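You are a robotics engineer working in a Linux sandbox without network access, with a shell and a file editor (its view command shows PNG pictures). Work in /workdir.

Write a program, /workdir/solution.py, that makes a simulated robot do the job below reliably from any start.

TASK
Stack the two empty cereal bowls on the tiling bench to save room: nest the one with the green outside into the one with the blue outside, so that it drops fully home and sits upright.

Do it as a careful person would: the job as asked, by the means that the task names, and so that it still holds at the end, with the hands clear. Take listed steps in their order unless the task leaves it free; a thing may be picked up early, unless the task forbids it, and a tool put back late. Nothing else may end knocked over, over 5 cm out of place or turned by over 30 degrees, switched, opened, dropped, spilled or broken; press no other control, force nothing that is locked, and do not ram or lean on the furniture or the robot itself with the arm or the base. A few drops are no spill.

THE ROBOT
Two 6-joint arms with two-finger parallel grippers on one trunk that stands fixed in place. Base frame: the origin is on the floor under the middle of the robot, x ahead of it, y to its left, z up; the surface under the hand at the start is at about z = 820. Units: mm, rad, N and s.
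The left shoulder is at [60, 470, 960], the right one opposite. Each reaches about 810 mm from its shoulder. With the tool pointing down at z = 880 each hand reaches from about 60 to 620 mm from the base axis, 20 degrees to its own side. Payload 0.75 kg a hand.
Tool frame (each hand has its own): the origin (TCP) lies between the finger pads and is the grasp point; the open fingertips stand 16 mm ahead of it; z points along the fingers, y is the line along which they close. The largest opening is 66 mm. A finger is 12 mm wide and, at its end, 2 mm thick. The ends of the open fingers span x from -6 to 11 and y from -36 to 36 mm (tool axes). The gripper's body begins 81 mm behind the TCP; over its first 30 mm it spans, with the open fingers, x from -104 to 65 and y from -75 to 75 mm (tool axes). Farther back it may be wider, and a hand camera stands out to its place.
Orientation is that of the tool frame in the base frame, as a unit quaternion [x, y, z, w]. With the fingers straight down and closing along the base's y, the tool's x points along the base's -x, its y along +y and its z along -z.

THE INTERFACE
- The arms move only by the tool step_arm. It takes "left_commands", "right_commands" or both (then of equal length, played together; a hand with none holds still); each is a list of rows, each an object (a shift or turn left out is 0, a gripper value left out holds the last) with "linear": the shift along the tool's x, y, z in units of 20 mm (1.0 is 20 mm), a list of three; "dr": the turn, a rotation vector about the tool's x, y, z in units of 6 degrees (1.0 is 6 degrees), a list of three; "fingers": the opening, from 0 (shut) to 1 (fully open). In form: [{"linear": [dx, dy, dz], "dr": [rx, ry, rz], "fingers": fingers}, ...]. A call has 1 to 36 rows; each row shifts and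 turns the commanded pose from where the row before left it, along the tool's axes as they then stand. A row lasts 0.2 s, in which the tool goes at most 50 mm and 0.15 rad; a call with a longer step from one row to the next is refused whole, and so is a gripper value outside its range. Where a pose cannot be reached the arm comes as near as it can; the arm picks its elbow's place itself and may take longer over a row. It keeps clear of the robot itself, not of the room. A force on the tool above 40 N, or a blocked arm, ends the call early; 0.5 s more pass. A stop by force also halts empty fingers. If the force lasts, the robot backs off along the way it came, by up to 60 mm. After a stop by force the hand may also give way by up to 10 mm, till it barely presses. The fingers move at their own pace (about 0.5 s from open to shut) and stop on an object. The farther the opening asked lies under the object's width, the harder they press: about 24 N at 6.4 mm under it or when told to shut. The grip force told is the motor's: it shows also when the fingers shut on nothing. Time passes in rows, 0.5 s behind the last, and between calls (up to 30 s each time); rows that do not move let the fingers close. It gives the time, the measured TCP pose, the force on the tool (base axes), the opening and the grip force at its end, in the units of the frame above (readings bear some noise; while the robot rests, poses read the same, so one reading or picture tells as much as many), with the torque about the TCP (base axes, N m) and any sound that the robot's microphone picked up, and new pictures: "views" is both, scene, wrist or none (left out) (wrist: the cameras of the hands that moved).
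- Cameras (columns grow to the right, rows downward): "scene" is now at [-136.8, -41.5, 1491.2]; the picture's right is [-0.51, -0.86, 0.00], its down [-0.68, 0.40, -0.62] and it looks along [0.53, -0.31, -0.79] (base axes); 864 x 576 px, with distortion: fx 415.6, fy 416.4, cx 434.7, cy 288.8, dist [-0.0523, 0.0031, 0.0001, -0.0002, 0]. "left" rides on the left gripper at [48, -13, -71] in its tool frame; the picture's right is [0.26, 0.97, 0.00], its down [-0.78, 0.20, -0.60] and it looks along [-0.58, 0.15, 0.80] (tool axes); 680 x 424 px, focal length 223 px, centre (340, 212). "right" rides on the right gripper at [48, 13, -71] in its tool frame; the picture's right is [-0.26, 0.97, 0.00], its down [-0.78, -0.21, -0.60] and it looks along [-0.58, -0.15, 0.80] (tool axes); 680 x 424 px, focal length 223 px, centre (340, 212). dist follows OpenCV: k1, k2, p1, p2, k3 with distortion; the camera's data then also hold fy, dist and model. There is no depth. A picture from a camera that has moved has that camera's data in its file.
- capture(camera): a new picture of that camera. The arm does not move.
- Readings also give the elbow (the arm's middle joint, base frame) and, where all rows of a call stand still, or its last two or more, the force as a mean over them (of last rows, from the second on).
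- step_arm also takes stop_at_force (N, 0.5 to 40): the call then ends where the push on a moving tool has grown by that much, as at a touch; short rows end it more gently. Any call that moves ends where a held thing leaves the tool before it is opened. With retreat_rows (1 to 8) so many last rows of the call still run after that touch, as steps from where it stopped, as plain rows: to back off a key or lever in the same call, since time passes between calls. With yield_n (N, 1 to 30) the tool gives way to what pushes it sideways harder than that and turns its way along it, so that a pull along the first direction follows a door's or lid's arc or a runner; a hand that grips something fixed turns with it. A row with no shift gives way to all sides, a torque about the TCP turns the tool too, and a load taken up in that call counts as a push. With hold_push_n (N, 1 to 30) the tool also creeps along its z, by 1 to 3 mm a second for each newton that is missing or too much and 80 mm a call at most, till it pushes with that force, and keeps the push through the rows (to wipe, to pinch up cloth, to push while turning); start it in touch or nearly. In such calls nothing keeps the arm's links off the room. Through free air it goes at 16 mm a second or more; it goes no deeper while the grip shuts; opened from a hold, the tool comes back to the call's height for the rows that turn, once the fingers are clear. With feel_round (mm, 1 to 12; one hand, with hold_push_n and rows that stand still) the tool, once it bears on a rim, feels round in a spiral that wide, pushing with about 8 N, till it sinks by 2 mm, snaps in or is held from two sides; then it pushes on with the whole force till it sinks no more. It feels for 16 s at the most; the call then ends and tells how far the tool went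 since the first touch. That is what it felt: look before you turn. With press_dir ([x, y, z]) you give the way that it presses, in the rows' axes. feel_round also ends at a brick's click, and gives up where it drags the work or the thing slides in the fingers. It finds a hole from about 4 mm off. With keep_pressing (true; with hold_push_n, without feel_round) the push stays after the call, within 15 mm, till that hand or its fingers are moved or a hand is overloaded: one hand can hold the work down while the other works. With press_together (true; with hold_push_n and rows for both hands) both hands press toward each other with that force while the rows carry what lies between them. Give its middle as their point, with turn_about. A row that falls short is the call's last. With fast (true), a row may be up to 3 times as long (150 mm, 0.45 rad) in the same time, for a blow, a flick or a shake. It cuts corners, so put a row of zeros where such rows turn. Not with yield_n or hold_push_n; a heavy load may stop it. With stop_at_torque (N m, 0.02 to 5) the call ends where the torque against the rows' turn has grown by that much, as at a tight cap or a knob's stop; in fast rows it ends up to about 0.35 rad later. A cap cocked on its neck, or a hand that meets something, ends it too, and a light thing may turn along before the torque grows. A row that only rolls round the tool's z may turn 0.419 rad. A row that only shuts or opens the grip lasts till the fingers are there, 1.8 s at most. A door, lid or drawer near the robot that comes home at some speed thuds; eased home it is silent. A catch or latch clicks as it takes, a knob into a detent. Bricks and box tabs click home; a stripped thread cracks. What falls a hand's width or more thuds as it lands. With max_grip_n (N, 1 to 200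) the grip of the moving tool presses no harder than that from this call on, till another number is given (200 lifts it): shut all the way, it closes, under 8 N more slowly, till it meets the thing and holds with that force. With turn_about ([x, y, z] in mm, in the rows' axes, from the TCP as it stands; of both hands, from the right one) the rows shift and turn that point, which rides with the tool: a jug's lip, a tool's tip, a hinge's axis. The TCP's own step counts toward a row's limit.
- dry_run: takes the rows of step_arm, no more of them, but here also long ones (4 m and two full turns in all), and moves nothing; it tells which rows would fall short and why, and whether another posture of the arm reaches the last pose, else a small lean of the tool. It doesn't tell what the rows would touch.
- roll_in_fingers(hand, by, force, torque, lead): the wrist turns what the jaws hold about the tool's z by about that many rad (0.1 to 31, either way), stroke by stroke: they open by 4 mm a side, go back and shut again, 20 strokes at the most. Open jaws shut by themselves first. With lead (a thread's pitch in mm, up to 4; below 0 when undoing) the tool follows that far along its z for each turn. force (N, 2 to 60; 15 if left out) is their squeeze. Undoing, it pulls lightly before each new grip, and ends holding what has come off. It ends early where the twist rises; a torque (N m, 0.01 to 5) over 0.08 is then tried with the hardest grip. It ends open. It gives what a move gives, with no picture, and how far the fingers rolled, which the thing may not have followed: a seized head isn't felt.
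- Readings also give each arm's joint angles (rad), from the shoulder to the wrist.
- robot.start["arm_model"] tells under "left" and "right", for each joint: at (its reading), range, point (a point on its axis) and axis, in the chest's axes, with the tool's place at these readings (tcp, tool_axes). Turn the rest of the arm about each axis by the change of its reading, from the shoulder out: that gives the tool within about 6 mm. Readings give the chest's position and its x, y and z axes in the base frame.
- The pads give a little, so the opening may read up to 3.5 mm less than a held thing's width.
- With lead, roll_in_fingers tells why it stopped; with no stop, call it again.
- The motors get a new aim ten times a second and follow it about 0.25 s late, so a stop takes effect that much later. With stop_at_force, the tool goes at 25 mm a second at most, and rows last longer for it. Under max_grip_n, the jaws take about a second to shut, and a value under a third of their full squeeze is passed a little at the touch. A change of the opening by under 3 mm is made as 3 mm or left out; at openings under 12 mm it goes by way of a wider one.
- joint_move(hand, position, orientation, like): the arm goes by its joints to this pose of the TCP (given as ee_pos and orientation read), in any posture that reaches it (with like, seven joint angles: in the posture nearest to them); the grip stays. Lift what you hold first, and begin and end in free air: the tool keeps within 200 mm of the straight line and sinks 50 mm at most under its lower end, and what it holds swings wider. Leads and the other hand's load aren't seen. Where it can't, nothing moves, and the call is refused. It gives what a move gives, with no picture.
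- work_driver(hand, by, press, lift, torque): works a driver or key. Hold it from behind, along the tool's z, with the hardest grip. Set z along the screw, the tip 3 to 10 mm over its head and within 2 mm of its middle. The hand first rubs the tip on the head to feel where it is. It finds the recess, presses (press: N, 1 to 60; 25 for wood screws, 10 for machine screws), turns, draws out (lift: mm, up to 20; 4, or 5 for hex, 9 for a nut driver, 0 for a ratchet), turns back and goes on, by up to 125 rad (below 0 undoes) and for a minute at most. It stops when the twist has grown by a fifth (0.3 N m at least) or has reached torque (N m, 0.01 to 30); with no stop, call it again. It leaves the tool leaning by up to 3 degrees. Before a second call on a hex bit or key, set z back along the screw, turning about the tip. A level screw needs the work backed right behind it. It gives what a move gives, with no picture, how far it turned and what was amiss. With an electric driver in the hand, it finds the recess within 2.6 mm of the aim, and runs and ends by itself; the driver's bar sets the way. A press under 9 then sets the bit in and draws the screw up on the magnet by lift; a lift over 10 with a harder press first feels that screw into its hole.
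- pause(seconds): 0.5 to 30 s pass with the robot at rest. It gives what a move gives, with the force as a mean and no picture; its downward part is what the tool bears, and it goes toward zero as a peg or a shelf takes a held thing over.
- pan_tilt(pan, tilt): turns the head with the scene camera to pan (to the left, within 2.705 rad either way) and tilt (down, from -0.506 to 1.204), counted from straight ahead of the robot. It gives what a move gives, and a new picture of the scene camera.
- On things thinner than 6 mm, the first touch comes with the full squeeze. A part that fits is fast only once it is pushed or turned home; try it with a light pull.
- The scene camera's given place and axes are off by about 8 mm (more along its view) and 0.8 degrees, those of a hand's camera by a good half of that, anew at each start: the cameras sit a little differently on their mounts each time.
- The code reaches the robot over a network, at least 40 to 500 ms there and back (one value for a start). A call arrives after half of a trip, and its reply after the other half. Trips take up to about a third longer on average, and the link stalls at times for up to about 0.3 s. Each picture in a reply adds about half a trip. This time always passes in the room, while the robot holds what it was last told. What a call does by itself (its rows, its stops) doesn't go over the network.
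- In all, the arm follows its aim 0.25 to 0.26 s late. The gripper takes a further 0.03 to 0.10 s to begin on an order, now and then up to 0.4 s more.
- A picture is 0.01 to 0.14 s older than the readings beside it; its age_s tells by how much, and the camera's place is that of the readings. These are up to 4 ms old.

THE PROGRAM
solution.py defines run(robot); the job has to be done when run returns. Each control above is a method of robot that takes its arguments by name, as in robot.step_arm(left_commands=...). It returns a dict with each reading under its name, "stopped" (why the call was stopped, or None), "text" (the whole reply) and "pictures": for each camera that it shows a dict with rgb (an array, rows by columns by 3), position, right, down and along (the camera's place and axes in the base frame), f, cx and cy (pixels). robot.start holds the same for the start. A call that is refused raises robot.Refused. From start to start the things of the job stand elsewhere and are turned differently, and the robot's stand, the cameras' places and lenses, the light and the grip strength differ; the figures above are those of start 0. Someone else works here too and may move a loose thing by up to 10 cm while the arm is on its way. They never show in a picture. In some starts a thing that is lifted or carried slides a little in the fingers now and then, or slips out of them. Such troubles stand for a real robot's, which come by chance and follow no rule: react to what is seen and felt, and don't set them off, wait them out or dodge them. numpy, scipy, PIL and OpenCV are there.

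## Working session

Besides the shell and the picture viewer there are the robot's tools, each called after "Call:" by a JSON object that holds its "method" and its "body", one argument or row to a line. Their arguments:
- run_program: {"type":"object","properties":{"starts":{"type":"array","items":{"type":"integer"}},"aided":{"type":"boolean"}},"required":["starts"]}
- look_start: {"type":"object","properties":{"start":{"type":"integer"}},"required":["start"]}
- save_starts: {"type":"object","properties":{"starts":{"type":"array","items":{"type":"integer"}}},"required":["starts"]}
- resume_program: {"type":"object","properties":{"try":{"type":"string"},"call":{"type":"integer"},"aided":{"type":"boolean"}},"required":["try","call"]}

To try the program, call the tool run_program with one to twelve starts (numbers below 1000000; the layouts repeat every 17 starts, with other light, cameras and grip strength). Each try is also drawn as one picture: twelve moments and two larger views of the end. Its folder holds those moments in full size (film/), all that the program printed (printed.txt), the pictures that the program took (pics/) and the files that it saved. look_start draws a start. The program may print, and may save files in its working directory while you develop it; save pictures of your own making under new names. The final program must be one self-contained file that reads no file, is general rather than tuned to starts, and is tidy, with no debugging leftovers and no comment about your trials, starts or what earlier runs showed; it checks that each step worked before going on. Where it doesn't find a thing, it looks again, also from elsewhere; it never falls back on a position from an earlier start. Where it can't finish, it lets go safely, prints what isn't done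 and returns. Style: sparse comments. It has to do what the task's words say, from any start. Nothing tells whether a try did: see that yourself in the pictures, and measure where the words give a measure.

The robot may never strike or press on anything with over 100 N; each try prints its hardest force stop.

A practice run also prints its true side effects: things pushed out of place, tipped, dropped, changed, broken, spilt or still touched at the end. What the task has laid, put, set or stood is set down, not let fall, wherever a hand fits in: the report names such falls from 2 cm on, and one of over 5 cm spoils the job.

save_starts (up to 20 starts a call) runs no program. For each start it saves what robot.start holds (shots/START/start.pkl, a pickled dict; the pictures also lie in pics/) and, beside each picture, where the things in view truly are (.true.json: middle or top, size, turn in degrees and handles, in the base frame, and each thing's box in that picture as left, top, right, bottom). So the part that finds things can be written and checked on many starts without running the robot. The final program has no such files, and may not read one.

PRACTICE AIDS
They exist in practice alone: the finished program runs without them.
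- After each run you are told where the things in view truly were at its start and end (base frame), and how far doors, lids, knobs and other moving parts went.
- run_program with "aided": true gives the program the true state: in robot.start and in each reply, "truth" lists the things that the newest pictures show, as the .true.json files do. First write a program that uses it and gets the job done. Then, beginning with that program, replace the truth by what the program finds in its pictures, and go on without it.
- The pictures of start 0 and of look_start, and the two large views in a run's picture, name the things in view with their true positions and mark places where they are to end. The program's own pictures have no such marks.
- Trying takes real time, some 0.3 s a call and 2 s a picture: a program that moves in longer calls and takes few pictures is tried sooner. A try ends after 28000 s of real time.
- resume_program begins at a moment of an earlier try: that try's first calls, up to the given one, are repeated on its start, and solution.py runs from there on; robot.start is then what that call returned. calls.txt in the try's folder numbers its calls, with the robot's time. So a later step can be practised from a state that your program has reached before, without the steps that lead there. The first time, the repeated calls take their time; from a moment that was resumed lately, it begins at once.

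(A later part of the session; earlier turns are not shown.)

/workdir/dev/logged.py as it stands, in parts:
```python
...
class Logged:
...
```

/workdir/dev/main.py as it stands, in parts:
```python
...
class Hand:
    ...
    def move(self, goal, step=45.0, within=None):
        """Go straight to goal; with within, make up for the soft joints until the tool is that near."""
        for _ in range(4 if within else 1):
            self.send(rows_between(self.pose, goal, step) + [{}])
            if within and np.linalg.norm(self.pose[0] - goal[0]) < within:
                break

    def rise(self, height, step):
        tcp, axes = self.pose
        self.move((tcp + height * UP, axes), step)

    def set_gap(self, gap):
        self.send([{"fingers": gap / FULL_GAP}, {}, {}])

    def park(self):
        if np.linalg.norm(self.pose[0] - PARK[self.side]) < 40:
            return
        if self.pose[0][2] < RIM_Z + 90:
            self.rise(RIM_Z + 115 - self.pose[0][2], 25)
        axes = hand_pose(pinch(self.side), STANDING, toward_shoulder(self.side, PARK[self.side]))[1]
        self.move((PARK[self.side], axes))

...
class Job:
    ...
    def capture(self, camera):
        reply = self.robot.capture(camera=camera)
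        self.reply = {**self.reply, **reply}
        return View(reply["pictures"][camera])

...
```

```bash
cd /workdir; sed -n 420,700p dev/main.py; cat dev/logged.py; cat dev/brief.sh; cat dev/mont.py; ls runs
```

```text
        return view

    def hover(self, rim, outward, back, step=45.0):
        if self.gap < FULL_GAP - 3:
            self.set_gap(FULL_GAP)
        tcp, axes = backed_off(hand_pose(pinch(self.side), rim, outward), back)
        short = max(0.0, -spare_reach(self.side, (tcp, axes)))
        self.move((tcp + 1.1 * short * toward_shoulder(self.side, rim.centre), axes), step)

    def approach(self, guess, colour, outward):
        """Bring the open fingers just over a bowl's wall, and return its rim."""
        rim, back = guess, 85.0
        for _ in range(4):
            self.hover(rim, outward, back, 45 if back > 50 else 20)
            found = self.view().rim_near(rim, colour, 48, (-18, -6, 6, 18))
            dbg("approach", colour, back, found)  # DEBUG
            if not found.clear(0.4):
                raise Setback(f"the {colour} bowl is not where it was")
            if back < 50 and np.linalg.norm(found.centre - rim.centre) < 15:
                if guess.like(STANDING):
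                    self.standing = found
                return found
            rim, back = found, 36.0
        raise Setback(f"the {colour} bowl does not stay put")

    def grasp(self, rim, outward, depth):
        for back in (7.0, 0.0, 0.0):
            grip = hand_pose(pinch(self.side, depth), rim, outward)
            self.move(backed_off(grip, back), 10, within=None if back else 1.8)
            found = self.view().rim_near(rim, "green", 12, tilt_sd=0.03)
            dbg("grasp", back, found)  # DEBUG
            if not found.clear(0.3) or np.linalg.norm(found.centre - rim.centre) > 12:
                raise Setback("the green bowl moved as the hand came down")
            rim = found
            tcp, axes = self.pose
            miss = axes.T @ (hand_pose(pinch(self.side, depth), rim, outward)[0] - tcp)
            dbg("   miss", miss)  # DEBUG
            if np.all(np.abs(miss) < [4.0, 3.0, 1.5]):
                break
        self.send([{"fingers": 0.3}, {}, {"fingers": 0.0}, {}, {}])
        if not 1.2 < self.gap < 14:
            self.release()
            raise Setback("the fingers did not close on the bowl's wall")
        self.held, self.depth = rim.seen_from((tcp, axes)), depth
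        return rim

    def measure_hold(self, view=None):
        """Update where the bowl sits in the fingers; returns whether the grip is still sound."""
        rim = (view or self.view()).rim_in_fingers(self.bowl, self.pose, SIGN[self.side])
        if not rim.clear(0.25):
            dbg("hold unseen", rim)  # DEBUG
            return False
        self.held = rim.seen_from(self.pose)
        depth = FINGER_AHEAD - self.held.nearest[2]
        swing = degrees_between(self.held.normal, pinch(self.side).normal)
        dbg("hold", rim, "depth %.1f swing %.1f" % (depth, swing))  # DEBUG
        return depth > 0.6 * self.depth and swing < 12

    def carry(self, rim, step=20.0, within=None):
        self.move(hand_pose(self.held, rim, toward_shoulder(self.side, rim.centre)), step, within)

    def set_down(self, seat):
        """Ease the bowl onto its seat in short steps, and let go without pressing on it."""
        self.carry(seat.shifted(np.clip(self.height_over(seat), 10, 20) * UP), 12)
        unspent = 0.0
        for _ in range(10):
            self.measure_hold()
            height = self.height_over(seat)
            dbg("   above %.1f unspent %.1f" % (height, unspent), self.bowl.centre - seat.centre)  # DEBUG
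            if height < 1.0 or unspent > (8 if height < 8 else 26):
                break
            step = height - 7 if height > 12 else min(height + 0.5, 5.0)
            self.carry(seat.shifted((height - step) * UP), 6)
            sunk = height - self.height_over(seat)
            unspent = 0.0 if sunk > 0.6 * step else unspent + step - sunk
        self.rise(min(unspent, 20.0) + 3, 6)
        self.release()

    def release(self):
        self.held = None
        self.set_gap(min(FULL_GAP, self.gap + 34))
        self.rise(60, 12)


class Job:
    def __init__(self, robot):
        self.robot, self.reply = robot, robot.start
        self.hands = {side: Hand(self, side) for side in SIGN}
        self.green = self.blue = self.overview = self.surveyed = None
        self.front = None  # the bench is known to carry a bowl from this x on
        self.blue_in_view = STANDING  # as the overview's camera places it, errors included
        self.head_watches = False

    def capture(self, camera):
        reply = self.robot.capture(camera=camera)
        self.reply = {**self.reply, **reply}
        return View(reply["pictures"][camera])

    def outlooks(self):
        for pan, tilt in HEAD_POSES:
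            self.reply = self.robot.pan_tilt(pan=pan, tilt=tilt)
            yield View(self.reply["pictures"]["scene"]), True
        for side, hand in self.hands.items():
            middle = STANDING.moved_to(np.array([400.0, 60.0 * SIGN[side], 0.0]))
            hand.hover(middle, toward_shoulder(side, middle.centre), 220)
            view = hand.view()
            hand.park()
            yield view, False

    def find_bowls(self, view):
        """Both rims as this view places them, with None for one that it does not show."""
        rims = view.rims(lattice(np.arange(200, 760, 6), np.arange(-520, 521, 6), [RIM_Z]), UP, count=5)
        dbg("rims", [(rim, view.colour(rim)) for rim in rims if rim.support > 0.4])  # DEBUG
        green, blue = (next((rim for rim in rims if rim.clear(0.5) and view.colour(rim) == colour), None)
                       for colour in ("green", "blue"))
        if blue and not green and not blue.like(self.blue_in_view):
            blue = None  # the green bowl, tipped so that only the blue one's wall shows under its rim
        standing = blue or self.blue_in_view
        if not green or green.support < 0.75:
            tipped = [rim for near in rims if near is not blue for rim in view.tipped_rims(near.centre)]
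            tipped = [rim for rim in tipped if rim.clear(0.6) and not rim.like(standing)]
            dbg("tipped", tipped)  # DEBUG
            green = max(filter(None, [green, *tipped]), key=lambda rim: rim.support, default=None)
        if green and not blue:
            under = green.levelled(standing.normal).raised(-NEST_RISE)
            dbg("under", under, view.colour_share(under, "blue"))  # DEBUG
            if view.colour_share(under, "blue") > 0.3:
                blue = standing.moved_to(under.centre)
        return green, blue

    def survey(self):
        for view, from_head in self.outlooks():
            green, blue = self.find_bowls(view)
            if green and blue:
                self.overview, self.surveyed = view, (green, blue)
                self.blue_in_view, self.head_watches = blue, from_head
                self.front = self.front or min(green.centre[0], blue.centre[0])
                self.green = Rim(green.centre + (RIM_Z - blue.centre[2]) * UP, unit(green.normal - flat(blue.normal)))
                self.blue = STANDING.moved_to(blue.centre)
                dbg("survey", self.green, self.blue)  # DEBUG
                return
        raise Setback("the two bowls were not both found")

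    def watch_blue(self, tolerance=15.0, hidden_will_do=True):
        """Make sure, with the head's camera, that the blue bowl still stands where it was surveyed."""
        if not self.head_watches:
            return
        view, priors = self.capture("scene"), {"height_sd": 1.0, "tilt_sd": 0.005}
        rim = there = view.refine(self.blue_in_view, **priors)
        dbg("   watch", rim, view.colour_share(rim, "blue"), "off %.1f" % apart(rim.centre, self.blue.centre))  # DEBUG
        if not rim.clear(0.5) or view.colour(rim) != "blue":
            rim = view.rim_near(self.blue_in_view, "blue", 126, **priors)
            if view.colour(there) == "blue" and there.support >= rim.support:
                rim = there
            dbg("   search", rim)  # DEBUG
        if rim.support > 0.2 and apart(rim.centre, self.blue.centre) > tolerance:
            self.blue = STANDING.moved_to(rim.centre)
            raise Setback("the blue bowl has been moved")
        if rim.support <= 0.2 and not (hidden_will_do and view.hidden_share(self.blue_in_view) > 0.3):
            raise Setback("the blue bowl is not where it was")

    def green_in_blue(self):
        return apart(self.green.levelled(UP).centre, self.blue.centre) < 20

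    def done(self):
        rise = self.green.centre[2] - self.blue.centre[2]
        level = degrees_between(self.green.normal, UP) < LEVEL_DEGREES
        return self.green_in_blue() and level and abs(rise - NEST_RISE) < 14

    def nearest_hand(self, *rims):
        side = min(SIGN, key=lambda side: max(apart(rim.centre, SHOULDER[side]) for rim in rims))
        return self.hands[side]

    def advance(self):
        green, blue = self.green, self.blue
        if self.green_in_blue():
            self.reseat(self.hands[max(SIGN, key=lambda side: best_grip(side, green, blue)[0])])
            return
        hand, giver, taker = self.nearest_hand(green, blue), self.nearest_hand(green), self.nearest_hand(blue)
        in_reach = giver is taker or all(apart(rim.centre, SHOULDER[hand.side]) < NEST_REACH for rim in (green, blue))
        if in_reach and apart(green.centre, blue.centre) > OVERLAP:
            self.nest(hand)
        else:
            self.pick_up(giver)
            self.put_aside(giver, taker)

    def pick_up(self, hand):
        _, outward, depth = best_grip(hand.side, self.green, self.blue)
        dbg("pick", hand.side, outward, depth)  # DEBUG
        rim = hand.approach(self.green, "green", outward)
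        if apart(self.green.centre, self.blue.centre) > OVERLAP:
            self.watch_blue()
        rim = hand.grasp(rim, outward, depth)
        hand.rise(45, 10)
        return rim

    def check_way(self, hand):
        if not hand.measure_hold():
            raise Setback("the green bowl no longer sits well in the fingers")
        self.watch_blue()

    def nest(self, hand):
        blue = hand.approach(self.blue, "blue", toward_shoulder(hand.side, self.blue.centre))
        seat = blue.raised(NEST_RISE)
        bench = seat.shifted(-NEST_RISE * UP)
        hand.rise(50, 25)
        way = unit(flat(self.pick_up(hand).centre - blue.centre))
        self.check_way(hand)
        hand.carry(bench.shifted(BESIDE * way + CARRY_HEIGHT * UP))
        self.check_way(hand)
        hand.carry(bench.shifted(128 * way + CROSS_HEIGHT * UP), 15, within=9)
        hand.carry(bench.shifted((CROSS_HEIGHT - 3) * UP))
        view = hand.view()
        hand.measure_hold(view)
        expected = blue.shifted(-hand.height_over(seat) * flat(blue.normal))
        below = view.refine(expected, height_sd=1.0, tilt_sd=0.005)
        dbg("   below", below, view.colour(below), below.centre - expected.centre)  # DEBUG
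        if below.support < 0.2 or view.colour(below) != "blue" or apart(below.centre, expected.centre) > 5:
            self.watch_blue(tolerance=6.0, hidden_will_do=False)
        hand.set_down(seat)

    def reseat(self, hand):
        rim = self.pick_up(hand)
        hand.measure_hold()
        seat = rim.levelled(unit(rim.normal - flat(self.green.normal)))
        hand.carry(seat.shifted(22 * UP), 8)
        hand.set_down(seat)

    def put_aside(self, hand, taker=None):
        """Stand the held bowl on the nearest bare spot; with a taker, on one which that hand reaches easily."""
        sound = hand.measure_hold()
        here = hand.bowl.centre
        spots = lattice(np.arange(self.front - 10, 620, 10), np.arange(-400, 401, 10), [RIM_Z]).reshape(-1, 3)
        cost = apart(spots, here) + 3000 * np.maximum(0.95 - self.overview.bare_share(spots, self.surveyed), 0)
        cost += 10 * np.maximum(BESIDE - 10 - apart(spots, self.blue.centre), 0)
        cost += 10 * np.maximum(apart(spots, SHOULDER[hand.side]) - NEST_REACH, 0)
        if taker and sound:
            cost += 3 * np.maximum(BESIDE + 20 - apart(spots, self.blue.centre), 0)
            cost += 5 * np.maximum(apart(spots, SHOULDER[taker.side]) - NEST_REACH + 35, 0)
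        spot = hand.standing.moved_to(spots[cost.argmin()])
        dbg("put aside", spot, cost.min(), self.overview.bare_share(spots[[cost.argmin()]], self.surveyed))  # DEBUG
        if apart(np.linspace(here, spot.centre, 20), self.blue.centre).min() < OVERLAP:
            hand.carry(spot.moved_to(here).shifted(CROSS_HEIGHT * UP), 15, within=9)
            hand.carry(spot.shifted(CROSS_HEIGHT * UP))
        elif apart(spot.centre, here) > 25:
            hand.carry(spot.shifted(CARRY_HEIGHT * UP))
        hand.set_down(spot)

    def clear_hands(self):
        for hand in self.hands.values():
            if hand.held is not None:
                self.put_aside(hand)
            hand.park()


def run(robot):
    robot = Logged(robot)  # DEBUG
    job = Job(robot)
    for rounds_left in range(ROUNDS, -1, -1):
        try:
            job.clear_hands()
            job.survey()
            if job.done():
                print("Done: the green bowl sits level and fully home in the blue one.")
                return
            if rounds_left:
                job.advance()
        except (Setback, robot.Refused) as trouble:
            print(f"Setback: {trouble}.")
    print("Not done: the green bowl is not seen level and fully home in the blue one.")


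import pickle
np.set_printoptions(precision=1, suppress=True, linewidth=200)
class Logged:
    def __init__(s, robot):
        s._r = robot; s.start = robot.start; s.Refused = robot.Refused; s._n = 0; s._log = []
    def __getattr__(s, name):
        f = getattr(s._r, name)
        def call(**k):
            r = f(**k); s._n += 1
            t = [(o['centre'], o.get('tilt')) for o in r.get('truth', []) if o.get('name') == 'cereal bowl' and 'centre' in o] if r.get('pictures') else ''
            h = 'left' if 'left_commands' in k else 'right' if 'right_commands' in k else None
            if h: print(f"      [{s._n}] t={r['time']:.1f} {h[0]} n={len(k[h+'_commands'])} p={np.array(r[h+'_ee_pos'])} F={np.array(r[h+'_force'])} gap={r[h+'_finger_gap']} {r['stopped'] or ''}", [l for l in r['text'].split('\n') if 'sound' in l or 'hear' in l or 'short' in l] or '')
            else: print(f"      [{s._n}] {name} {k} {t}")
            if r.get('pictures'):
                pickle.dump((s._n, r), open('log.pkl', 'ab'))
            return r
        return call
#!/bin/bash
grep -v '^      \[[0-9]*\] t=.*gap=[0-9.]*  $' $1/printed.txt | sed -e "s/capture {'camera': '\([a-z]*\)'}/\1/" -e 's/\.0,/,/g; s/\.0\]/]/g' | cut -c1-${2:-170}
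import sys,pickle,cv2,numpy as np
def load(run):
    out={}
    with open(run+'/log.pkl','rb') as f:
        while True:
            try: n,r=pickle.load(f); out[n]=r
            except EOFError: return out
if __name__=='__main__':
    log=load(sys.argv[1]); ims=[]
    for k in sys.argv[2:]:
        for c,p in log[int(k)]['pictures'].items():
            im=cv2.resize(p['rgb'][140:352,260:600],None,fx=2,fy=2) if c=='scene' else p['rgb']
            im=im[...,::-1].copy(); cv2.putText(im,f'{k} {c}',(10,30),0,1,(0,0,255),2); ims.append(im)
    if len(ims)%2: ims.append(ims[0]*0)
    cv2.imwrite('viz/z.png',np.vstack([np.hstack(ims[j:j+2]) for j in range(0,len(ims),2)]))
002_start0
003_start0
004_start0
005_start0
005_start1
006_start16
007_start0
007_start2
007_start3
008_start1
008_start12
008_start4
008_start7
```

```bash
cd /workdir; tail -30 runs/008_start1/calls.txt | cut -c1-200; tail -22 runs/008_start1/printed.txt | cut -c1-220; ls runs/008_start1
```

```text
12 25.1 s capture
13 25.8 s capture
14 28.1 s step_arm
15 28.2 s capture
16 29.4 s step_arm
17 29.6 s capture
18 31.8 s step_arm
19 34.0 s step_arm
20 34.1 s capture
21 35.4 s capture
22 37.5 s step_arm
23 37.6 s capture
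24 38.2 s capture
25 41.3 s step_arm
26 43.9 s step_arm
27 44.0 s capture
28 46.3 s step_arm
29 46.4 s capture
30 49.2 s step_arm
31 49.4 s capture
32 52.0 s step_arm
33 52.1 s capture
34 54.6 s step_arm
35 54.7 s capture
36 57.1 s step_arm
37 58.5 s step_arm
38 60.9 s step_arm
39 62.3 s step_arm
40 65.2 s step_arm
41 66.3 s pan_tilt
      [30] t=49.2 l n=9 p=[397.1 159.2 916.1] F=[-1.9  2.6  0.4] gap=4.0  
      [31] capture {'camera': 'left'} [([451.0, 111.0, 886.0], 0), ([452.0, 111.0, 854.0], 0)]
hold <[450.3 109.9 916.4] n=[-0.5 -3.2] sup=0.54/0.66> depth 18.6 swing 1.2
   above 6.2 unspent 0.0 [-0.5 -0.6  6.2]
      [32] t=52.0 l n=3 p=[397.6 158.4 912.3] F=[ 1.9 -1.2  4.9] gap=4.0  
      [33] capture {'camera': 'left'} [([452.0, 111.0, 883.0], 0), ([452.0, 111.0, 854.0], 0)]
hold <[450.9 109.4 913.2] n=[-0.6 -3.1] sup=0.53/0.66> depth 19.1 swing 1.0
   above 3.1 unspent 0.0 [ 0.1 -1.   3.1]
      [34] t=54.6 l n=2 p=[397.2 159.1 909. ] F=[-1.   1.6  1.6] gap=4.0  
      [35] capture {'camera': 'left'} [([452.0, 112.0, 879.0], 1), ([452.0, 111.0, 854.0], 0)]
hold <[450.7 110.5 909.3] n=[-0.4 -3.4] sup=0.49/0.67> depth 19.0 swing 1.0
   above -0.8 unspent 0.0 [-0.2  0.1 -0.8]
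      [36] t=57.1 l n=2 p=[396.6 159.4 908.4] F=[-2.   3.1 -3. ] gap=4.0  
      [37] t=58.5 l n=3 p=[396.6 159.4 908.3] F=[ 4.1 -3.6  2.4] gap=38.0  
      [38] t=60.9 l n=9 p=[396.4 159.7 954. ] F=[-0.2 -1.  -9.3] gap=38.0  
      [39] t=62.3 l n=4 p=[ 395.6  160.4 1003.2] F=[ 0.2 -0.7 -8.1] gap=38.0  
      [40] t=65.2 l n=11 p=[ 290.2  410.1 1105. ] F=[ 7.6 -4.1  2.7] gap=38.0  
      [41] pan_tilt {'pan': 0.0, 'tilt': 0.85} [([451.0, 112.0, 879.0], 0), ([452.0, 111.0, 854.0], 0)]
rims [(<[445.  114.2 914.2] n=[-0.5 -0.2] sup=0.90/0.95>, 'green')]
under <[446.2 115.2 888.2] n=[-1.3 -1.1] sup=0.00/1.00> 0.7118989
survey <[445.  114.2 918.3] n=[0.8 0.8] sup=0.00/1.00> <[446.2 115.2 888. ] n=[0. 0.] sup=0.00/1.00>
Done: the green bowl sits level and fully home in the blue one.
calls.txt
film
film.png
log.pkl
pics
printed.txt
solution.py
```

```bash
cd /workdir; cat > dev/probe_home.py <<'EOF'

def run(robot):
    robot = Logged(robot)
    job = Job(robot)
    h = job.hands["left"]
    h.set_gap(0)
    axes = Rot.from_euler("z", -40, degrees=True).as_matrix() @ np.diag([-1., 1, -1])
    h.move((np.array([452., 112, 980]), axes), within=4)
    job.capture("scene")
    h.move((np.array([452., 112, 885]), axes), 15, within=4)
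    job.capture("scene")
    for n in (15, 28):
        job.reply = robot.step_arm(left_commands=[{}] * 20, hold_push_n=n, views="scene")
        print(job.reply["text"][:600])
        print([(o['centre'], o.get('tilt')) for o in job.reply.get('truth', []) if o.get('name') == 'cereal bowl'])
    h.rise(140, 20)
    job.capture("scene")
    h.park()
    job.capture("scene")
EOF
cat dev/main.py dev/logged.py dev/probe_home.py > solution.py
```

```text
(no output)
```

Call:
{"method": "resume_program", "body": {
  "try": "008_start1",
  "call": 41,
  "aided": true
}}

```text
start 1: the program crashed; ended at 81 s after 8 calls; force stops 0; side effects: cereal bowl is still touched; picture: runs/009_start1/film.png
truly, at the start (base frame, mm): cereal bowl middle [351.0, -106.0, 854.0], turned 76.0 degrees; cereal bowl top [452.0, 111.0, 828.0], turned 175.0 degrees; cereal bowl middle [452.0, 111.0, 854.0], turned 175.0 degrees; carpenter pencil middle [590.0, -259.0, 824.0], turned -96.0 degrees; grout sponge middle [620.0, 25.0, 840.0]; wall tile middle [691.0, -140.0, 824.0], turned -89.0 degrees; contour gauge finger 20 middle [644.0, 161.0, 830.0], slid to -0.0 (shut -36.0, open 36.0); contour gauge finger 19 middle [645.0, 167.0, 830.0], slid to -0.0 (shut -36.0, open 36.0); contour gauge finger 18 middle [645.0, 173.0, 830.0], slid to -0.0 (shut -36.0, open 36.0)
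truly, at the end (base frame, mm): cereal bowl middle [454.0, 109.0, 879.0], turned 97.0 degrees; cereal bowl top [452.0, 111.0, 828.0], turned 175.0 degrees; cereal bowl middle [452.0, 111.0, 854.0], turned 175.0 degrees; grout sponge middle [620.0, 25.0, 840.0]; contour gauge finger 20 middle [644.0, 161.0, 830.0], slid to -0.0 (shut -36.0, open 36.0); contour gauge finger 19 middle [645.0, 167.0, 830.0], slid to -0.0 (shut -36.0, open 36.0); contour gauge finger 18 middle [645.0, 173.0, 830.0], slid to -0.0 (shut -36.0, open 36.0); contour gauge finger 17 middle [646.0, 180.0, 830.0], slid to -0.0 (shut -36.0, open 36.0); contour gauge finger 16 middle [647.0, 186.0, 830.0], slid to -0.0 (shut -36.0, open 36.0); contour gauge finger 15 middle [647.0, 192.0, 830.0], slid to -0.0 (shut -36.0, open 36.0); contour gauge finger 14 middle [648.0, 198.0, 830.0], slid to -0.0 (shut -36.0, open 36.0); contour gauge finger 13 middle [648.0, 204.0, 830.0], slid to -0.0 (shut -36.0, open 36.0); contour gauge finger 12 middle [649.0, 210.0, 830.0], slid to -0.0 (shut -36.0, open 36.0); contour gauge finger 11 middle [650.0, 217.0, 830.0], slid to -0.0 (shut -36.0, open 36.0); contour gauge middle [650.0, 220.0, 830.0], turned -96.0 degrees; contour gauge finger 10 middle [650.0, 223.0, 830.0], slid to -0.0 (shut -36.0, open 36.0)
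truly, parts that move: contour gauge finger 20 slides from -36 (shut) to 36 (open) mm: -0 at the start, -0 to -0 on the way, -0 at the end; contour gauge finger 19 slides from -36 (shut) to 36 (open) mm: -0 at the start, -0 to -0 on the way, -0 at the end; contour gauge finger 18 slides from -36 (shut) to 36 (open) mm: -0 at the start, -0 to -0 on the way, -0 at the end; tile cutter scoring handle slides from 0 (shut) to 4 (open) mm: -0 at the start, -0 to -0 on the way, -0 at the end; tile cutter carriage slides from 0 (shut) to 205 (open) mm: 0 at the start, 0 to 0 on the way, 0 at the end; contour gauge finger 17 slides from -36 (shut) to 36 (open) mm: -0 at the start, -0 to -0 on the way, -0 at the end; contour gauge finger 16 slides from -36 (shut) to 36 (open) mm: -0 at the start, -0 to -0 on the way, -0 at the end; contour gauge finger 15 slides from -36 (shut) to 36 (open) mm: -0 at the start, -0 to -0 on the way, -0 at the end
      [1] t=67.7 l n=3 p=[ 290.2  411.2 1104.9] F=[ 6.9 -2.4  3.7] gap=0.0  
      [2] t=71.1 l n=14 p=[453.7 115.3 984.2] F=[-19.8  19.6  -8.4] gap=0.0  
      [3] t=72.1 l n=2 p=[452.1 112.3 979.1] F=[-19.2  17.6  -6.3] gap=0.0  
      [4] capture {'camera': 'scene'} [([451.0, 112.0, 879.0], 0), ([452.0, 111.0, 854.0], 0)]
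      [5] t=75.2 l n=11 p=[452.7 109.9 889.5] F=[ 3.1 -3.   6.2] gap=0.0  
      [6] t=76.2 l n=2 p=[450.7 110.3 884.9] F=[ 2.7 -3.2  5.3] gap=0.0  
      [7] capture {'camera': 'scene'} [([451.0, 112.0, 879.0], 0), ([452.0, 111.0, 854.0], 0)]
      [8] t=81.1 l n=20 p=[453.5 108.2 867.5] F=[ 3.4 -3.9 19.4] gap=0.0  
time: 81.1
left_ee_pos: [453.5, 108.2, 867.5]
left_orientation: [0.341, 0.94, -0.007, 0.01]
left_force: [3.4, -3.9, 19.4]
left_mean force: [4.11, -4.06, 16.74]
left_ft_torque: [0.44, 0.51, 0.01]
left_finger_gap: 0.0
left_finger_force: 24.4
left_joint angles: [0.742, 0.71, 0.0, 1.136, 0.005, 1.271, 0.042]
left_elbow: [236.9, 306.9, 1149.0]
right_ee_pos: [289.3, -410.0, 1099.0]
right_orientation: [0.781, -0.604, 0.092, -0.13]
right_force: [0.9, 1.1, 0.5]
right_mean force: [1.55, 0.42, 0.26]
right_ft_torque: [0.01, 0.03, -0.01]
right_finger_gap: 65.9
right_finger_force: 0.1
right_joint angles: [0
Traceback (most recent call last):
  File "solution.py", line 723, in run
    print([(o['centre'], o.get('tilt')) for o in job.reply.get('truth', []) if o.get('name') == 'cereal bowl'])
            ~^^^^^^^^^^
KeyError: 'centre'
```

```bash
cd /workdir; cat > dev/logged.py <<'EOF'


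import pickle
np.set_printoptions(precision=1, suppress=True, linewidth=200)
_print = print
def dbg(*a):
    with open('dbg.txt', 'a') as f: _print(*a, file=f)
def print(*a):
    dbg(*a); _print(*a)
class Logged:
    def __init__(s, robot):
        s._r = robot; s.start = robot.start; s.Refused = robot.Refused; s._n = 0; s._log = []
    def __getattr__(s, name):
        f = getattr(s._r, name)
        def call(**k):
            r = f(**k); s._n += 1
            t = [(o['centre'], o.get('tilt')) for o in r.get('truth', []) if o.get('name') == 'cereal bowl' and 'centre' in o] if r.get('pictures') else ''
            h = 'left' if 'left_commands' in k else 'right' if 'right_commands' in k else None
            if h: dbg(f"      [{s._n}] t={r['time']:.1f} {h[0]} n={len(k[h+'_commands'])} p={np.array(r[h+'_ee_pos'])} F={np.array(r[h+'_force'])} gap={r[h+'_finger_gap']} {r['stopped'] or ''}", [l for l in r['text'].split('\n') if 'sound' in l or 'hear' in l or 'short' in l] or '')
            else: dbg(f"      [{s._n}] {name} {k} {t}")
            if r.get('pictures'):
                pickle.dump((s._n, r), open('log.pkl', 'ab'))
            return r
        return call
EOF
sed -i 's#\$1/printed.txt#$( [ -f $1/dbg.txt ] \&\& echo $1/dbg.txt || echo $1/printed.txt )#' dev/brief.sh
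cat dev/main.py dev/logged.py > solution.py; df -h /workdir | tail -1; du -sh runs
```

```text
/dev/vda        252G  2.1G   80G   3% /
640M	runs
```

Call:
{"method": "run_program", "body": {
  "starts": [22,23,25,26,27],
  "aided": true
}}

```text
start 22: the program ran to its end; ended at 70 s after 45 calls; force stops 0; side effects: none; picture: runs/010_start22/film.png
truly, at the start (base frame, mm): cereal bowl middle [434.0, -157.0, 854.0], turned -156.0 degrees; cereal bowl top [448.0, 83.0, 828.0], turned 65.0 degrees; cereal bowl middle [448.0, 83.0, 854.0], turned 65.0 degrees; carpenter pencil middle [590.0, -309.0, 824.0], turned -96.0 degrees; tile cutter scoring handle middle [675.0, -490.0, 1051.0], slid to -0.0 (shut 0.0, open 4.0); tile cutter carriage middle [675.0, -490.0, 960.0], slid to 0.0 (shut 0.0, open 205.0); grout sponge middle [620.0, -25.0, 840.0]; contour gauge finger 20 middle [644.0, 111.0, 830.0], slid to -0.0 (shut -36.0, open 36.0); contour gauge finger 19 middle [645.0, 117.0, 830.0], slid to -0.0 (shut -36.0, open 36.0); contour gauge finger 18 middle [645.0, 123.0, 830.0], slid to -0.0 (shut -36.0, open 36.0); contour gauge finger 17 middle [646.0, 130.0, 830.0], slid to -0.0 (shut -36.0, open 36.0); contour gauge finger 16 middle [646.0, 136.0, 830.0], slid to -0.0 (shut -36.0, open 36.0); contour gauge finger 15 middle [647.0, 142.0, 830.0], slid to -0.0 (shut -36.0, open 36.0); contour gauge finger 14 middle [648.0, 148.0, 830.0], slid to -0.0 (shut -36.0, open 36.0); contour gauge finger 13 middle [648.0, 154.0, 830.0], slid to -0.0 (shut -36.0, open 36.0); contour gauge finger 12 middle [649.0, 160.0, 830.0], slid to -0.0 (shut -36.0, open 36.0)
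truly, at the end (base frame, mm): cereal bowl middle [447.0, 81.0, 879.0], turned -141.0 degrees; cereal bowl top [448.0, 83.0, 828.0], turned 65.0 degrees; tile cutter scoring handle middle [675.0, -490.0, 1051.0], slid to -0.0 (shut 0.0, open 4.0); tile cutter carriage middle [675.0, -490.0, 960.0], slid to 0.0 (shut 0.0, open 205.0); carpenter pencil middle [590.0, -309.0, 824.0], turned -96.0 degrees; rubbing stone middle [620.0, 350.0, 832.0], turned -170.0 degrees; cereal bowl middle [448.0, 83.0, 854.0], turned 65.0 degrees
truly, parts that move: tile cutter scoring handle slides from 0 (shut) to 4 (open) mm: -0 at the start, -0 to -0 on the way, -0 at the end; tile cutter carriage slides from 0 (shut) to 205 (open) mm: 0 at the start, 0 to 0 on the way, 0 at the end; contour gauge finger 20 slides from -36 (shut) to 36 (open) mm: -0 at the start, -0 to -0 on the way, -0 at the end; contour gauge finger 19 slides from -36 (shut) to 36 (open) mm: -0 at the start, -0 to -0 on the way, -0 at the end; contour gauge finger 18 slides from -36 (shut) to 36 (open) mm: -0 at the start, -0 to -0 on the way, -0 at the end; contour gauge finger 17 slides from -36 (shut) to 36 (open) mm: -0 at the start, -0 to -0 on the way, -0 at the end; contour gauge finger 16 slides from -36 (shut) to 36 (open) mm: -0 at the start, -0 to -0 on the way, -0 at the end; contour gauge finger 15 slides from -36 (shut) to 36 (open) mm: -0 at the start, -0 to -0 on the way, -0 at the end
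Done: the green bowl sits level and fully home in the blue one.

start 23: the program ran to its end; ended at 102 s after 72 calls; force stops 0; side effects: none; picture: runs/010_start23/film.png
truly, at the start (base frame, mm): cereal bowl middle [437.0, -154.0, 854.0], turned -45.0 degrees; cereal bowl top [433.0, 168.0, 828.0], turned 0.0 degrees; cereal bowl middle [433.0, 168.0, 854.0], turned 0.0 degrees; contour gauge finger 20 middle [694.0, 111.0, 830.0], slid to -0.0 (shut -36.0, open 36.0); contour gauge finger 19 middle [695.0, 117.0, 830.0], slid to -0.0 (shut -36.0, open 36.0); contour gauge finger 18 middle [695.0, 123.0, 830.0], slid to -0.0 (shut -36.0, open 36.0); grout sponge middle [670.0, -25.0, 840.0]; contour gauge finger 17 middle [696.0, 130.0, 830.0], slid to -0.0 (shut -36.0, open 36.0); contour gauge finger 16 middle [696.0, 136.0, 830.0], slid to -0.0 (shut -36.0, open 36.0); contour gauge finger 15 middle [697.0, 142.0, 830.0], slid to -0.0 (shut -36.0, open 36.0); contour gauge finger 14 middle [698.0, 148.0, 830.0], slid to -0.0 (shut -36.0, open 36.0); contour gauge finger 13 middle [698.0, 154.0, 830.0], slid to -0.0 (shut -36.0, open 36.0); contour gauge finger 12 middle [699.0, 160.0, 830.0], slid to -0.0 (shut -36.0, open 36.0); contour gauge finger 11 middle [700.0, 167.0, 830.0], slid to -0.0 (shut -36.0, open 36.0); contour gauge middle [700.0, 170.0, 830.0], turned -96.0 degrees; contour gauge finger 10 middle [700.0, 173.0, 830.0], slid to -0.0 (shut -36.0, open 36.0)
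truly, at the end (base frame, mm): cereal bowl middle [430.0, 169.0, 879.0], turned -17.0 degrees; cereal bowl top [433.0, 168.0, 828.0], turned 0.0 degrees; cereal bowl middle [433.0, 168.0, 854.0], turned 0.0 degrees; tile cutter scoring handle middle [725.0, -490.0, 1051.0], slid to -0.0 (shut 0.0, open 4.0)
truly, parts that move: contour gauge finger 20 slides from -36 (shut) to 36 (open) mm: -0 at the start, -0 to -0 on the way, -0 at the end; contour gauge finger 19 slides from -36 (shut) to 36 (open) mm: -0 at the start, -0 to -0 on the way, -0 at the end; contour gauge finger 18 slides from -36 (shut) to 36 (open) mm: -0 at the start, -0 to -0 on the way, -0 at the end; contour gauge finger 17 slides from -36 (shut) to 36 (open) mm: -0 at the start, -0 to -0 on the way, -0 at the end; contour gauge finger 16 slides from -36 (shut) to 36 (open) mm: -0 at the start, -0 to -0 on the way, -0 at the end; contour gauge finger 15 slides from -36 (shut) to 36 (open) mm: -0 at the start, -0 to -0 on the way, -0 at the end; contour gauge finger 14 slides from -36 (shut) to 36 (open) mm: -0 at the start, -0 to -0 on the way, -0 at the end; contour gauge finger 13 slides from -36 (shut) to 36 (open) mm: -0 at the start, -0 to -0 on the way, -0 at the end
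Done: the green bowl sits level and fully home in the blue one.

start 25: the program ran to its end; ended at 97 s after 64 calls; force stops 0; side effects: none; picture: runs/010_start25/film.png
truly, at the start (base frame, mm): cereal bowl middle [388.0, -212.0, 854.0], turned -90.0 degrees; cereal bowl top [500.0, 86.0, 828.0], turned -44.0 degrees; cereal bowl middle [500.0, 86.0, 854.0], turned -44.0 degrees; carpenter pencil middle [640.0, -359.0, 824.0], turned -96.0 degrees
truly, at the end (base frame, mm): cereal bowl middle [497.0, 87.0, 879.0], turned -61.0 degrees; cereal bowl top [500.0, 86.0, 828.0], turned -44.0 degrees
truly, parts that move: contour gauge finger 20 slides from -36 (shut) to 36 (open) mm: -0 at the start, -0 to -0 on the way, -0 at the end; contour gauge finger 19 slides from -36 (shut) to 36 (open) mm: -0 at the start, -0 to -0 on the way, -0 at the end; contour gauge finger 18 slides from -36 (shut) to 36 (open) mm: -0 at the start, -0 to -0 on the way, -0 at the end; contour gauge finger 17 slides from -36 (shut) to 36 (open) mm: -0 at the start, -0 to -0 on the way, -0 at the end; contour gauge finger 16 slides from -36 (shut) to 36 (open) mm: -0 at the start, -0 to -0 on the way, -0 at the end; contour gauge finger 15 slides from -36 (shut) to 36 (open) mm: -0 at the start, -0 to -0 on the way, -0 at the end; contour gauge finger 8 slides from -36 (shut) to 36 (open) mm: -0 at the start, -0 to -0 on the way, -0 at the end; contour gauge finger 9 slides from -36 (shut) to 36 (open) mm: -0 at the start, -0 to -0 on the way, -0 at the end
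Done: the green bowl sits level and fully home in the blue one.

start 26: the program ran to its end; ended at 101 s after 49 calls; force stops 0; side effects: none; picture: runs/010_start26/film.png
truly, at the start (base frame, mm): cereal bowl middle [416.0, -239.0, 854.0], turned 17.0 degrees; cereal bowl top [431.0, 88.0, 828.0], turned -142.0 degrees; cereal bowl middle [431.0, 88.0, 854.0], turned -142.0 degrees; carpenter pencil middle [590.0, -309.0, 824.0], turned -96.0 degrees; grout sponge middle [620.0, -25.0, 840.0]; contour gauge finger 20 middle [644.0, 111.0, 830.0], slid to -0.0 (shut -36.0, open 36.0); contour gauge finger 19 middle [644.0, 118.0, 830.0], slid to -0.0 (shut -36.0, open 36.0); tile cutter scoring handle middle [675.0, -490.0, 1051.0], slid to -0.0 (shut 0.0, open 4.0); contour gauge finger 18 middle [645.0, 124.0, 830.0], slid to -0.0 (shut -36.0, open 36.0); contour gauge finger 17 middle [646.0, 130.0, 830.0], slid to -0.0 (shut -36.0, open 36.0); contour gauge finger 16 middle [646.0, 136.0, 830.0], slid to -0.0 (shut -36.0, open 36.0); contour gauge finger 15 middle [647.0, 142.0, 830.0], slid to -0.0 (shut -36.0, open 36.0); contour gauge finger 14 middle [648.0, 148.0, 830.0], slid to -0.0 (shut -36.0, open 36.0); contour gauge finger 13 middle [648.0, 155.0, 830.0], slid to -0.0 (shut -36.0, open 36.0); contour gauge finger 12 middle [649.0, 161.0, 830.0], slid to -0.0 (shut -36.0, open 36.0); contour gauge finger 11 middle [650.0, 167.0, 830.0], slid to -0.0 (shut -36.0, open 36.0)
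truly, at the end (base frame, mm): cereal bowl middle [431.0, 86.0, 879.0], turned 54.0 degrees; cereal bowl top [431.0, 88.0, 828.0], turned -142.0 degrees; tile cutter scoring handle middle [675.0, -490.0, 1051.0], slid to -0.0 (shut 0.0, open 4.0); tile cutter carriage middle [675.0, -490.0, 960.0], slid to 0.0 (shut 0.0, open 205.0); carpenter pencil middle [590.0, -309.0, 824.0], turned -96.0 degrees; rubbing stone middle [620.0, 350.0, 832.0], turned -170.0 degrees; cereal bowl middle [431.0, 88.0, 854.0], turned -142.0 degrees
truly, parts that move: contour gauge finger 20 slides from -36 (shut) to 36 (open) mm: -0 at the start, -0 to -0 on the way, -0 at the end; contour gauge finger 19 slides from -36 (shut) to 36 (open) mm: -0 at the start, -0 to -0 on the way, -0 at the end; tile cutter scoring handle slides from 0 (shut) to 4 (open) mm: -0 at the start, -0 to -0 on the way, -0 at the end; contour gauge finger 18 slides from -36 (shut) to 36 (open) mm: -0 at the start, -0 to -0 on the way, -0 at the end; contour gauge finger 17 slides from -36 (shut) to 36 (open) mm: -0 at the start, -0 to -0 on the way, -0 at the end; contour gauge finger 16 slides from -36 (shut) to 36 (open) mm: -0 at the start, -0 to -0 on the way, -0 at the end; contour gauge finger 15 slides from -36 (shut) to 36 (open) mm: -0 at the start, -0 to -0 on the way, -0 at the end; contour gauge finger 14 slides from -36 (shut) to 36 (open) mm: -0 at the start, -0 to -0 on the way, -0 at the end
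Setback: the green bowl is not where it was.
Done: the green bowl sits level and fully home in the blue one.

start 27: the program ran to its end; ended at 70 s after 46 calls; force stops 0; side effects: none; picture: runs/010_start27/film.png
truly, at the start (base frame, mm): cereal bowl middle [453.0, -172.0, 854.0], turned 134.0 degrees; cereal bowl top [393.0, 89.0, 828.0], turned -12.0 degrees; cereal bowl middle [393.0, 89.0, 854.0], turned -12.0 degrees; contour gauge finger 20 middle [644.0, 61.0, 830.0], slid to -0.0 (shut -36.0, open 36.0); contour gauge finger 19 middle [645.0, 67.0, 830.0], slid to -0.0 (shut -36.0, open 36.0); contour gauge finger 18 middle [645.0, 73.0, 830.0], slid to -0.0 (shut -36.0, open 36.0); contour gauge finger 17 middle [646.0, 80.0, 830.0], slid to -0.0 (shut -36.0, open 36.0); contour gauge finger 16 middle [646.0, 86.0, 830.0], slid to -0.0 (shut -36.0, open 36.0); contour gauge finger 15 middle [647.0, 92.0, 830.0], slid to -0.0 (shut -36.0, open 36.0); contour gauge finger 14 middle [648.0, 98.0, 830.0], slid to -0.0 (shut -36.0, open 36.0); contour gauge finger 13 middle [648.0, 104.0, 830.0], slid to -0.0 (shut -36.0, open 36.0); contour gauge finger 12 middle [649.0, 110.0, 830.0], slid to -0.0 (shut -36.0, open 36.0); contour gauge finger 11 middle [650.0, 117.0, 830.0], slid to -0.0 (shut -36.0, open 36.0); contour gauge middle [650.0, 120.0, 830.0], turned -96.0 degrees; contour gauge finger 10 middle [650.0, 123.0, 830.0], slid to -0.0 (shut -36.0, open 36.0); grout sponge middle [620.0, -75.0, 840.0]
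truly, at the end (base frame, mm): cereal bowl middle [391.0, 86.0, 879.0], turned 157.0 degrees; cereal bowl top [393.0, 89.0, 828.0], turned -11.0 degrees; tile cutter scoring handle middle [675.0, -540.0, 1051.0], slid to -0.0 (shut 0.0, open 4.0); carpenter pencil middle [590.0, -359.0, 824.0], turned -96.0 degrees; cereal bowl middle [393.0, 89.0, 854.0], turned -11.0 degrees; tile cutter carriage middle [675.0, -540.0, 960.0], slid to 0.0 (shut 0.0, open 205.0); rubbing stone middle [620.0, 300.0, 832.0], turned -170.0 degrees
truly, parts that move: contour gauge finger 20 slides from -36 (shut) to 36 (open) mm: -0 at the start, -0 to -0 on the way, -0 at the end; contour gauge finger 19 slides from -36 (shut) to 36 (open) mm: -0 at the start, -0 to -0 on the way, -0 at the end; contour gauge finger 18 slides from -36 (shut) to 36 (open) mm: -0 at the start, -0 to -0 on the way, -0 at the end; contour gauge finger 17 slides from -36 (shut) to 36 (open) mm: -0 at the start, -0 to -0 on the way, -0 at the end; contour gauge finger 16 slides from -36 (shut) to 36 (open) mm: -0 at the start, -0 to -0 on the way, -0 at the end; contour gauge finger 15 slides from -36 (shut) to 36 (open) mm: -0 at the start, -0 to -0 on the way, -0 at the end; contour gauge finger 14 slides from -36 (shut) to 36 (open) mm: -0 at the start, -0 to -0 on the way, -0 at the end; contour gauge finger 13 slides from -36 (shut) to 36 (open) mm: -0 at the start, -0 to -0 on the way, -0 at the end
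Done: the green bowl sits level and fully home in the blue one.
```

```bash
cd /workdir; ls runs; ls runs/010_start26; for s in 22 23 25 26 27; do echo == $s; grep -E 'hold|watch|below|search|Setback|survey|put aside|mount' runs/010_start$s/dbg.txt | cut -c1-130 | awk '/^hold/{h++; if (h%3!=1) next} {print}'; done
```

```text
002_start0
003_start0
004_start0
005_start0
005_start1
006_start16
007_start0
007_start2
007_start3
008_start1
008_start12
008_start4
008_start7
009_start1
010_start22
010_start23
010_start25
010_start26
010_start27
calls.txt
dbg.txt
film
film.png
log.pkl
pics
printed.txt
solution.py
== 22
mount [ 5.7 -1.8 -4.9]
mount [ 3.2 -3.5 -2.4]
survey <[ 429.8 -158.4  896.1] n=[ 1.  -0.5] sup=0.00/1.00> <[448.4  78.1 888. ] n=[0. 0.] sup=0.00/1.00>
   watch <[448.3  78.  886.5] n=[-1.7  1.4] sup=0.95/0.95> 0.5846615 off 0.1
hold <[ 420.2 -120.   905. ] n=[4.9 1.4] sup=0.68/0.70> depth 21.0 swing 1.7
   watch <[448.5  78.1 886.4] n=[-1.7  1.4] sup=0.99/1.00> 0.56202114 off 0.1
   watch <[448.4  78.4 886.5] n=[-1.7  1.4] sup=0.96/1.00> 0.53983504 off 0.3
   below <[449.2  77.8 888.5] n=[ 2.3 -0.1] sup=0.33/0.75> blue [ 0.9  1.3 -0.4]
hold <[452.1  79.  936.6] n=[2.1 0. ] sup=0.66/0.68> depth 20.2 swing 1.7
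survey <[447.5  77.3 912.3] n=[-0.  -0.5] sup=0.00/1.00> <[448.2  76.3 888. ] n=[0. 0.] sup=0.00/1.00>
== 23
mount [ 1.4 -1.3  1.2]
mount [ 5.  -2.1 -4.7]
survey <[ 430.5 -163.1  882.2] n=[-0.9  1.1] sup=0.00/1.00> <[420.7 157.2 888. ] n=[0. 0.] sup=0.00/1.00>
   watch <[420.9 157.2 880.8] n=[-0.1 -0.3] sup=1.00/1.00> 0.6276358 off 0.2
hold <[ 435.4 -164.2  905.9] n=[3.9 2.7] sup=0.63/0.66> depth 21.4 swing 2.0
put aside <[410.7 -80.  886.8] n=[-0.5  1.7] sup=0.00/1.00> 87.72182297760014 [1.]
hold <[411.2 -80.1 888. ] n=[-0.7  1.7] sup=0.60/0.60> depth 13.2 swing 3.3
survey <[402.4 -88.1 886.2] n=[-0.3  1.3] sup=0.00/1.00> <[421.3 157.4 888. ] n=[0. 0.] sup=0.00/1.00>
   watch <[421.9 157.4 880.1] n=[-0.3 -0.3] sup=0.63/0.65> 0.6456427 off 0.6
   watch <[422.  157.5 880.1] n=[-0.3 -0.4] sup=0.62/0.63> 0.5435614 off 0.7
hold <[415.9 -30.9 935. ] n=[-0.4  1.9] sup=0.57/0.62> depth 17.5 swing 1.0
   watch <[421.6 157.9 880.1] n=[-0.3 -0.4] sup=0.60/0.75> 0.5130747 off 0.6
   below <[434.9 162.1 896.5] n=[-0.7  2.3] sup=0.39/0.78> blue [ 1.   0.1 -0.5]
hold <[433.7 165.  928.6] n=[-1.2  2.4] sup=0.61/0.62> depth 14.0 swing 1.3
survey <[419.8 159.3 911.4] n=[-0.1  0.8] sup=0.00/1.00> <[419.8 160.1 888. ] n=[0. 0.] sup=0.00/1.00>
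== 25
mount [-1.9 -0.7  7.6]
mount [-4.8  0.  -1.6]
survey <[ 383.2 -204.7  890.5] n=[2.  0.9] sup=0.00/1.00> <[501.8  90.2 888. ] n=[0. 0.] sup=0.00/1.00>
   watch <[501.9  90.  886.6] n=[-2.6 -1.1] sup=1.00/1.00> 0.7038581 off 0.2
hold <[ 383.4 -216.4  916.3] n=[2.2 0.1] sup=0.62/0.63> depth 19.4 swing 0.9
put aside <[ 373.2 -100.   893.3] n=[-0.2 -2.2] sup=0.00/1.00> 116.86772719467612 [1.]
hold <[372.6 -99.1 894.2] n=[ 0.2 -2.3] sup=0.63/0.65> depth 19.5 swing 1.2
survey <[368.5 -94.2 891.2] n=[1.8 1.1] sup=0.00/1.00> <[501.4  90.  888. ] n=[0. 0.] sup=0.00/1.00>
   watch <[501.4  90.  886.9] n=[-2.5 -1.1] sup=0.00/1.00> 0.35628498 off 0.0
   search <[501.4  90.  886.9] n=[-2.5 -1.1] sup=0.00/1.00>
   watch <[501.4  90.  886.9] n=[-2.5 -1.1] sup=0.00/1.00> 0.3888889 off 0.0
   search <[501.4  90.  886.9] n=[-2.5 -1.1] sup=0.00/1.00>
   watch <[502.4  89.3 886.9] n=[-2.5 -1.1] sup=0.14/0.14> 0.16907978 off 1.2
   search <[502.4  89.3 886.9] n=[-2.5 -1.1] sup=0.14/0.14>
hold <[500.7  86.9 978.7] n=[-0.6  0.9] sup=0.36/0.48> depth 19.2 swing 1.2
   below <[503.1  85.5 892.3] n=[-1.2  0.2] sup=0.28/0.70> blue [0.2 0.2 0.2]
hold <[498.1  85.4 917.1] n=[-1.  -0.4] sup=0.45/0.50> depth 18.8 swing 1.0
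survey <[493.9  89.8 917.2] n=[0.9 0.8] sup=0.00/1.00> <[495.6  90.9 888. ] n=[0. 0.] sup=0.00/1.00>
== 26
mount [0.7 0.9 2. ]
mount [-0.2 -5.1 -7. ]
survey <[ 409.2 -250.7  888.6] n=[ 0.  -0.2] sup=0.00/1.00> <[428.8  73.1 888. ] n=[0. 0.] sup=0.00/1.00>
Setback: the green bowl is not where it was.
survey <[ 470.  -315.1  893.1] n=[ 0.3 -0.2] sup=0.00/1.00> <[428.5  73.  888. ] n=[0. 0.] sup=0.00/1.00>
   watch <[428.6  73.  916.9] n=[-1.7  0.4] sup=0.98/1.00> 0.6512725 off 0.1
hold <[ 480.4 -316.8  909.7] n=[ 5.3 -2.1] sup=0.52/0.53> depth 20.2 swing 2.1
   watch <[428.5  73.1 916.8] n=[-1.8  0.4] sup=0.99/1.00> 0.64500004 off 0.0
   watch <[428.6  73.1 916.7] n=[-1.7  0.4] sup=0.98/1.00> 0.6669527 off 0.1
   below <[431.7  83.8 887.5] n=[ 2.2 -0.5] sup=0.32/0.73> blue [0.2 0.2 0.2]
hold <[435.1  85.  934.6] n=[ 2.3 -0.6] sup=0.48/0.49> depth 18.9 swing 2.1
survey <[427.8  70.5 913.3] n=[-0.  -0.5] sup=0.00/1.00> <[428.5  70.  888. ] n=[0. 0.] sup=0.00/1.00>
== 27
mount [-8.   1.1  7.8]
mount [ 4.1 -6.9 -3.6]
survey <[ 463.2 -169.2  888.6] n=[-0.2  0.7] sup=0.00/1.00> <[403.1  88.2 888. ] n=[0. 0.] sup=0.00/1.00>
   watch <[403.   88.2 901.8] n=[-2.1 -0.4] sup=0.99/1.00> 0.5170397 off 0.1
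hold <[ 453.2 -178.9  919. ] n=[ 2.7 -1.3] sup=0.56/0.56> depth 20.8 swing 2.6
   watch <[403.   88.2 901.6] n=[-2.1 -0.4] sup=1.00/1.00> 0.5353756 off 0.1
   watch <[403.   88.3 901.4] n=[-2.1 -0.4] sup=1.00/1.00> 0.5439872 off 0.1
   below <[392.8  90.3 890.6] n=[-0.2 -0.4] sup=0.33/0.76> blue [ 0.6 -0.5 -0. ]
hold <[392.2  93.3 942.8] n=[-0.4 -0.6] sup=0.53/0.57> depth 20.1 swing 2.4
hold <[390.1  89.5 914.7] n=[-0.1 -0. ] sup=0.54/0.56> depth 20.3 swing 2.5
survey <[402.7  86.5 909.7] n=[-0.2  0.7] sup=0.00/1.00> <[403.6  87.2 888. ] n=[0. 0.] sup=0.00/1.00>
```

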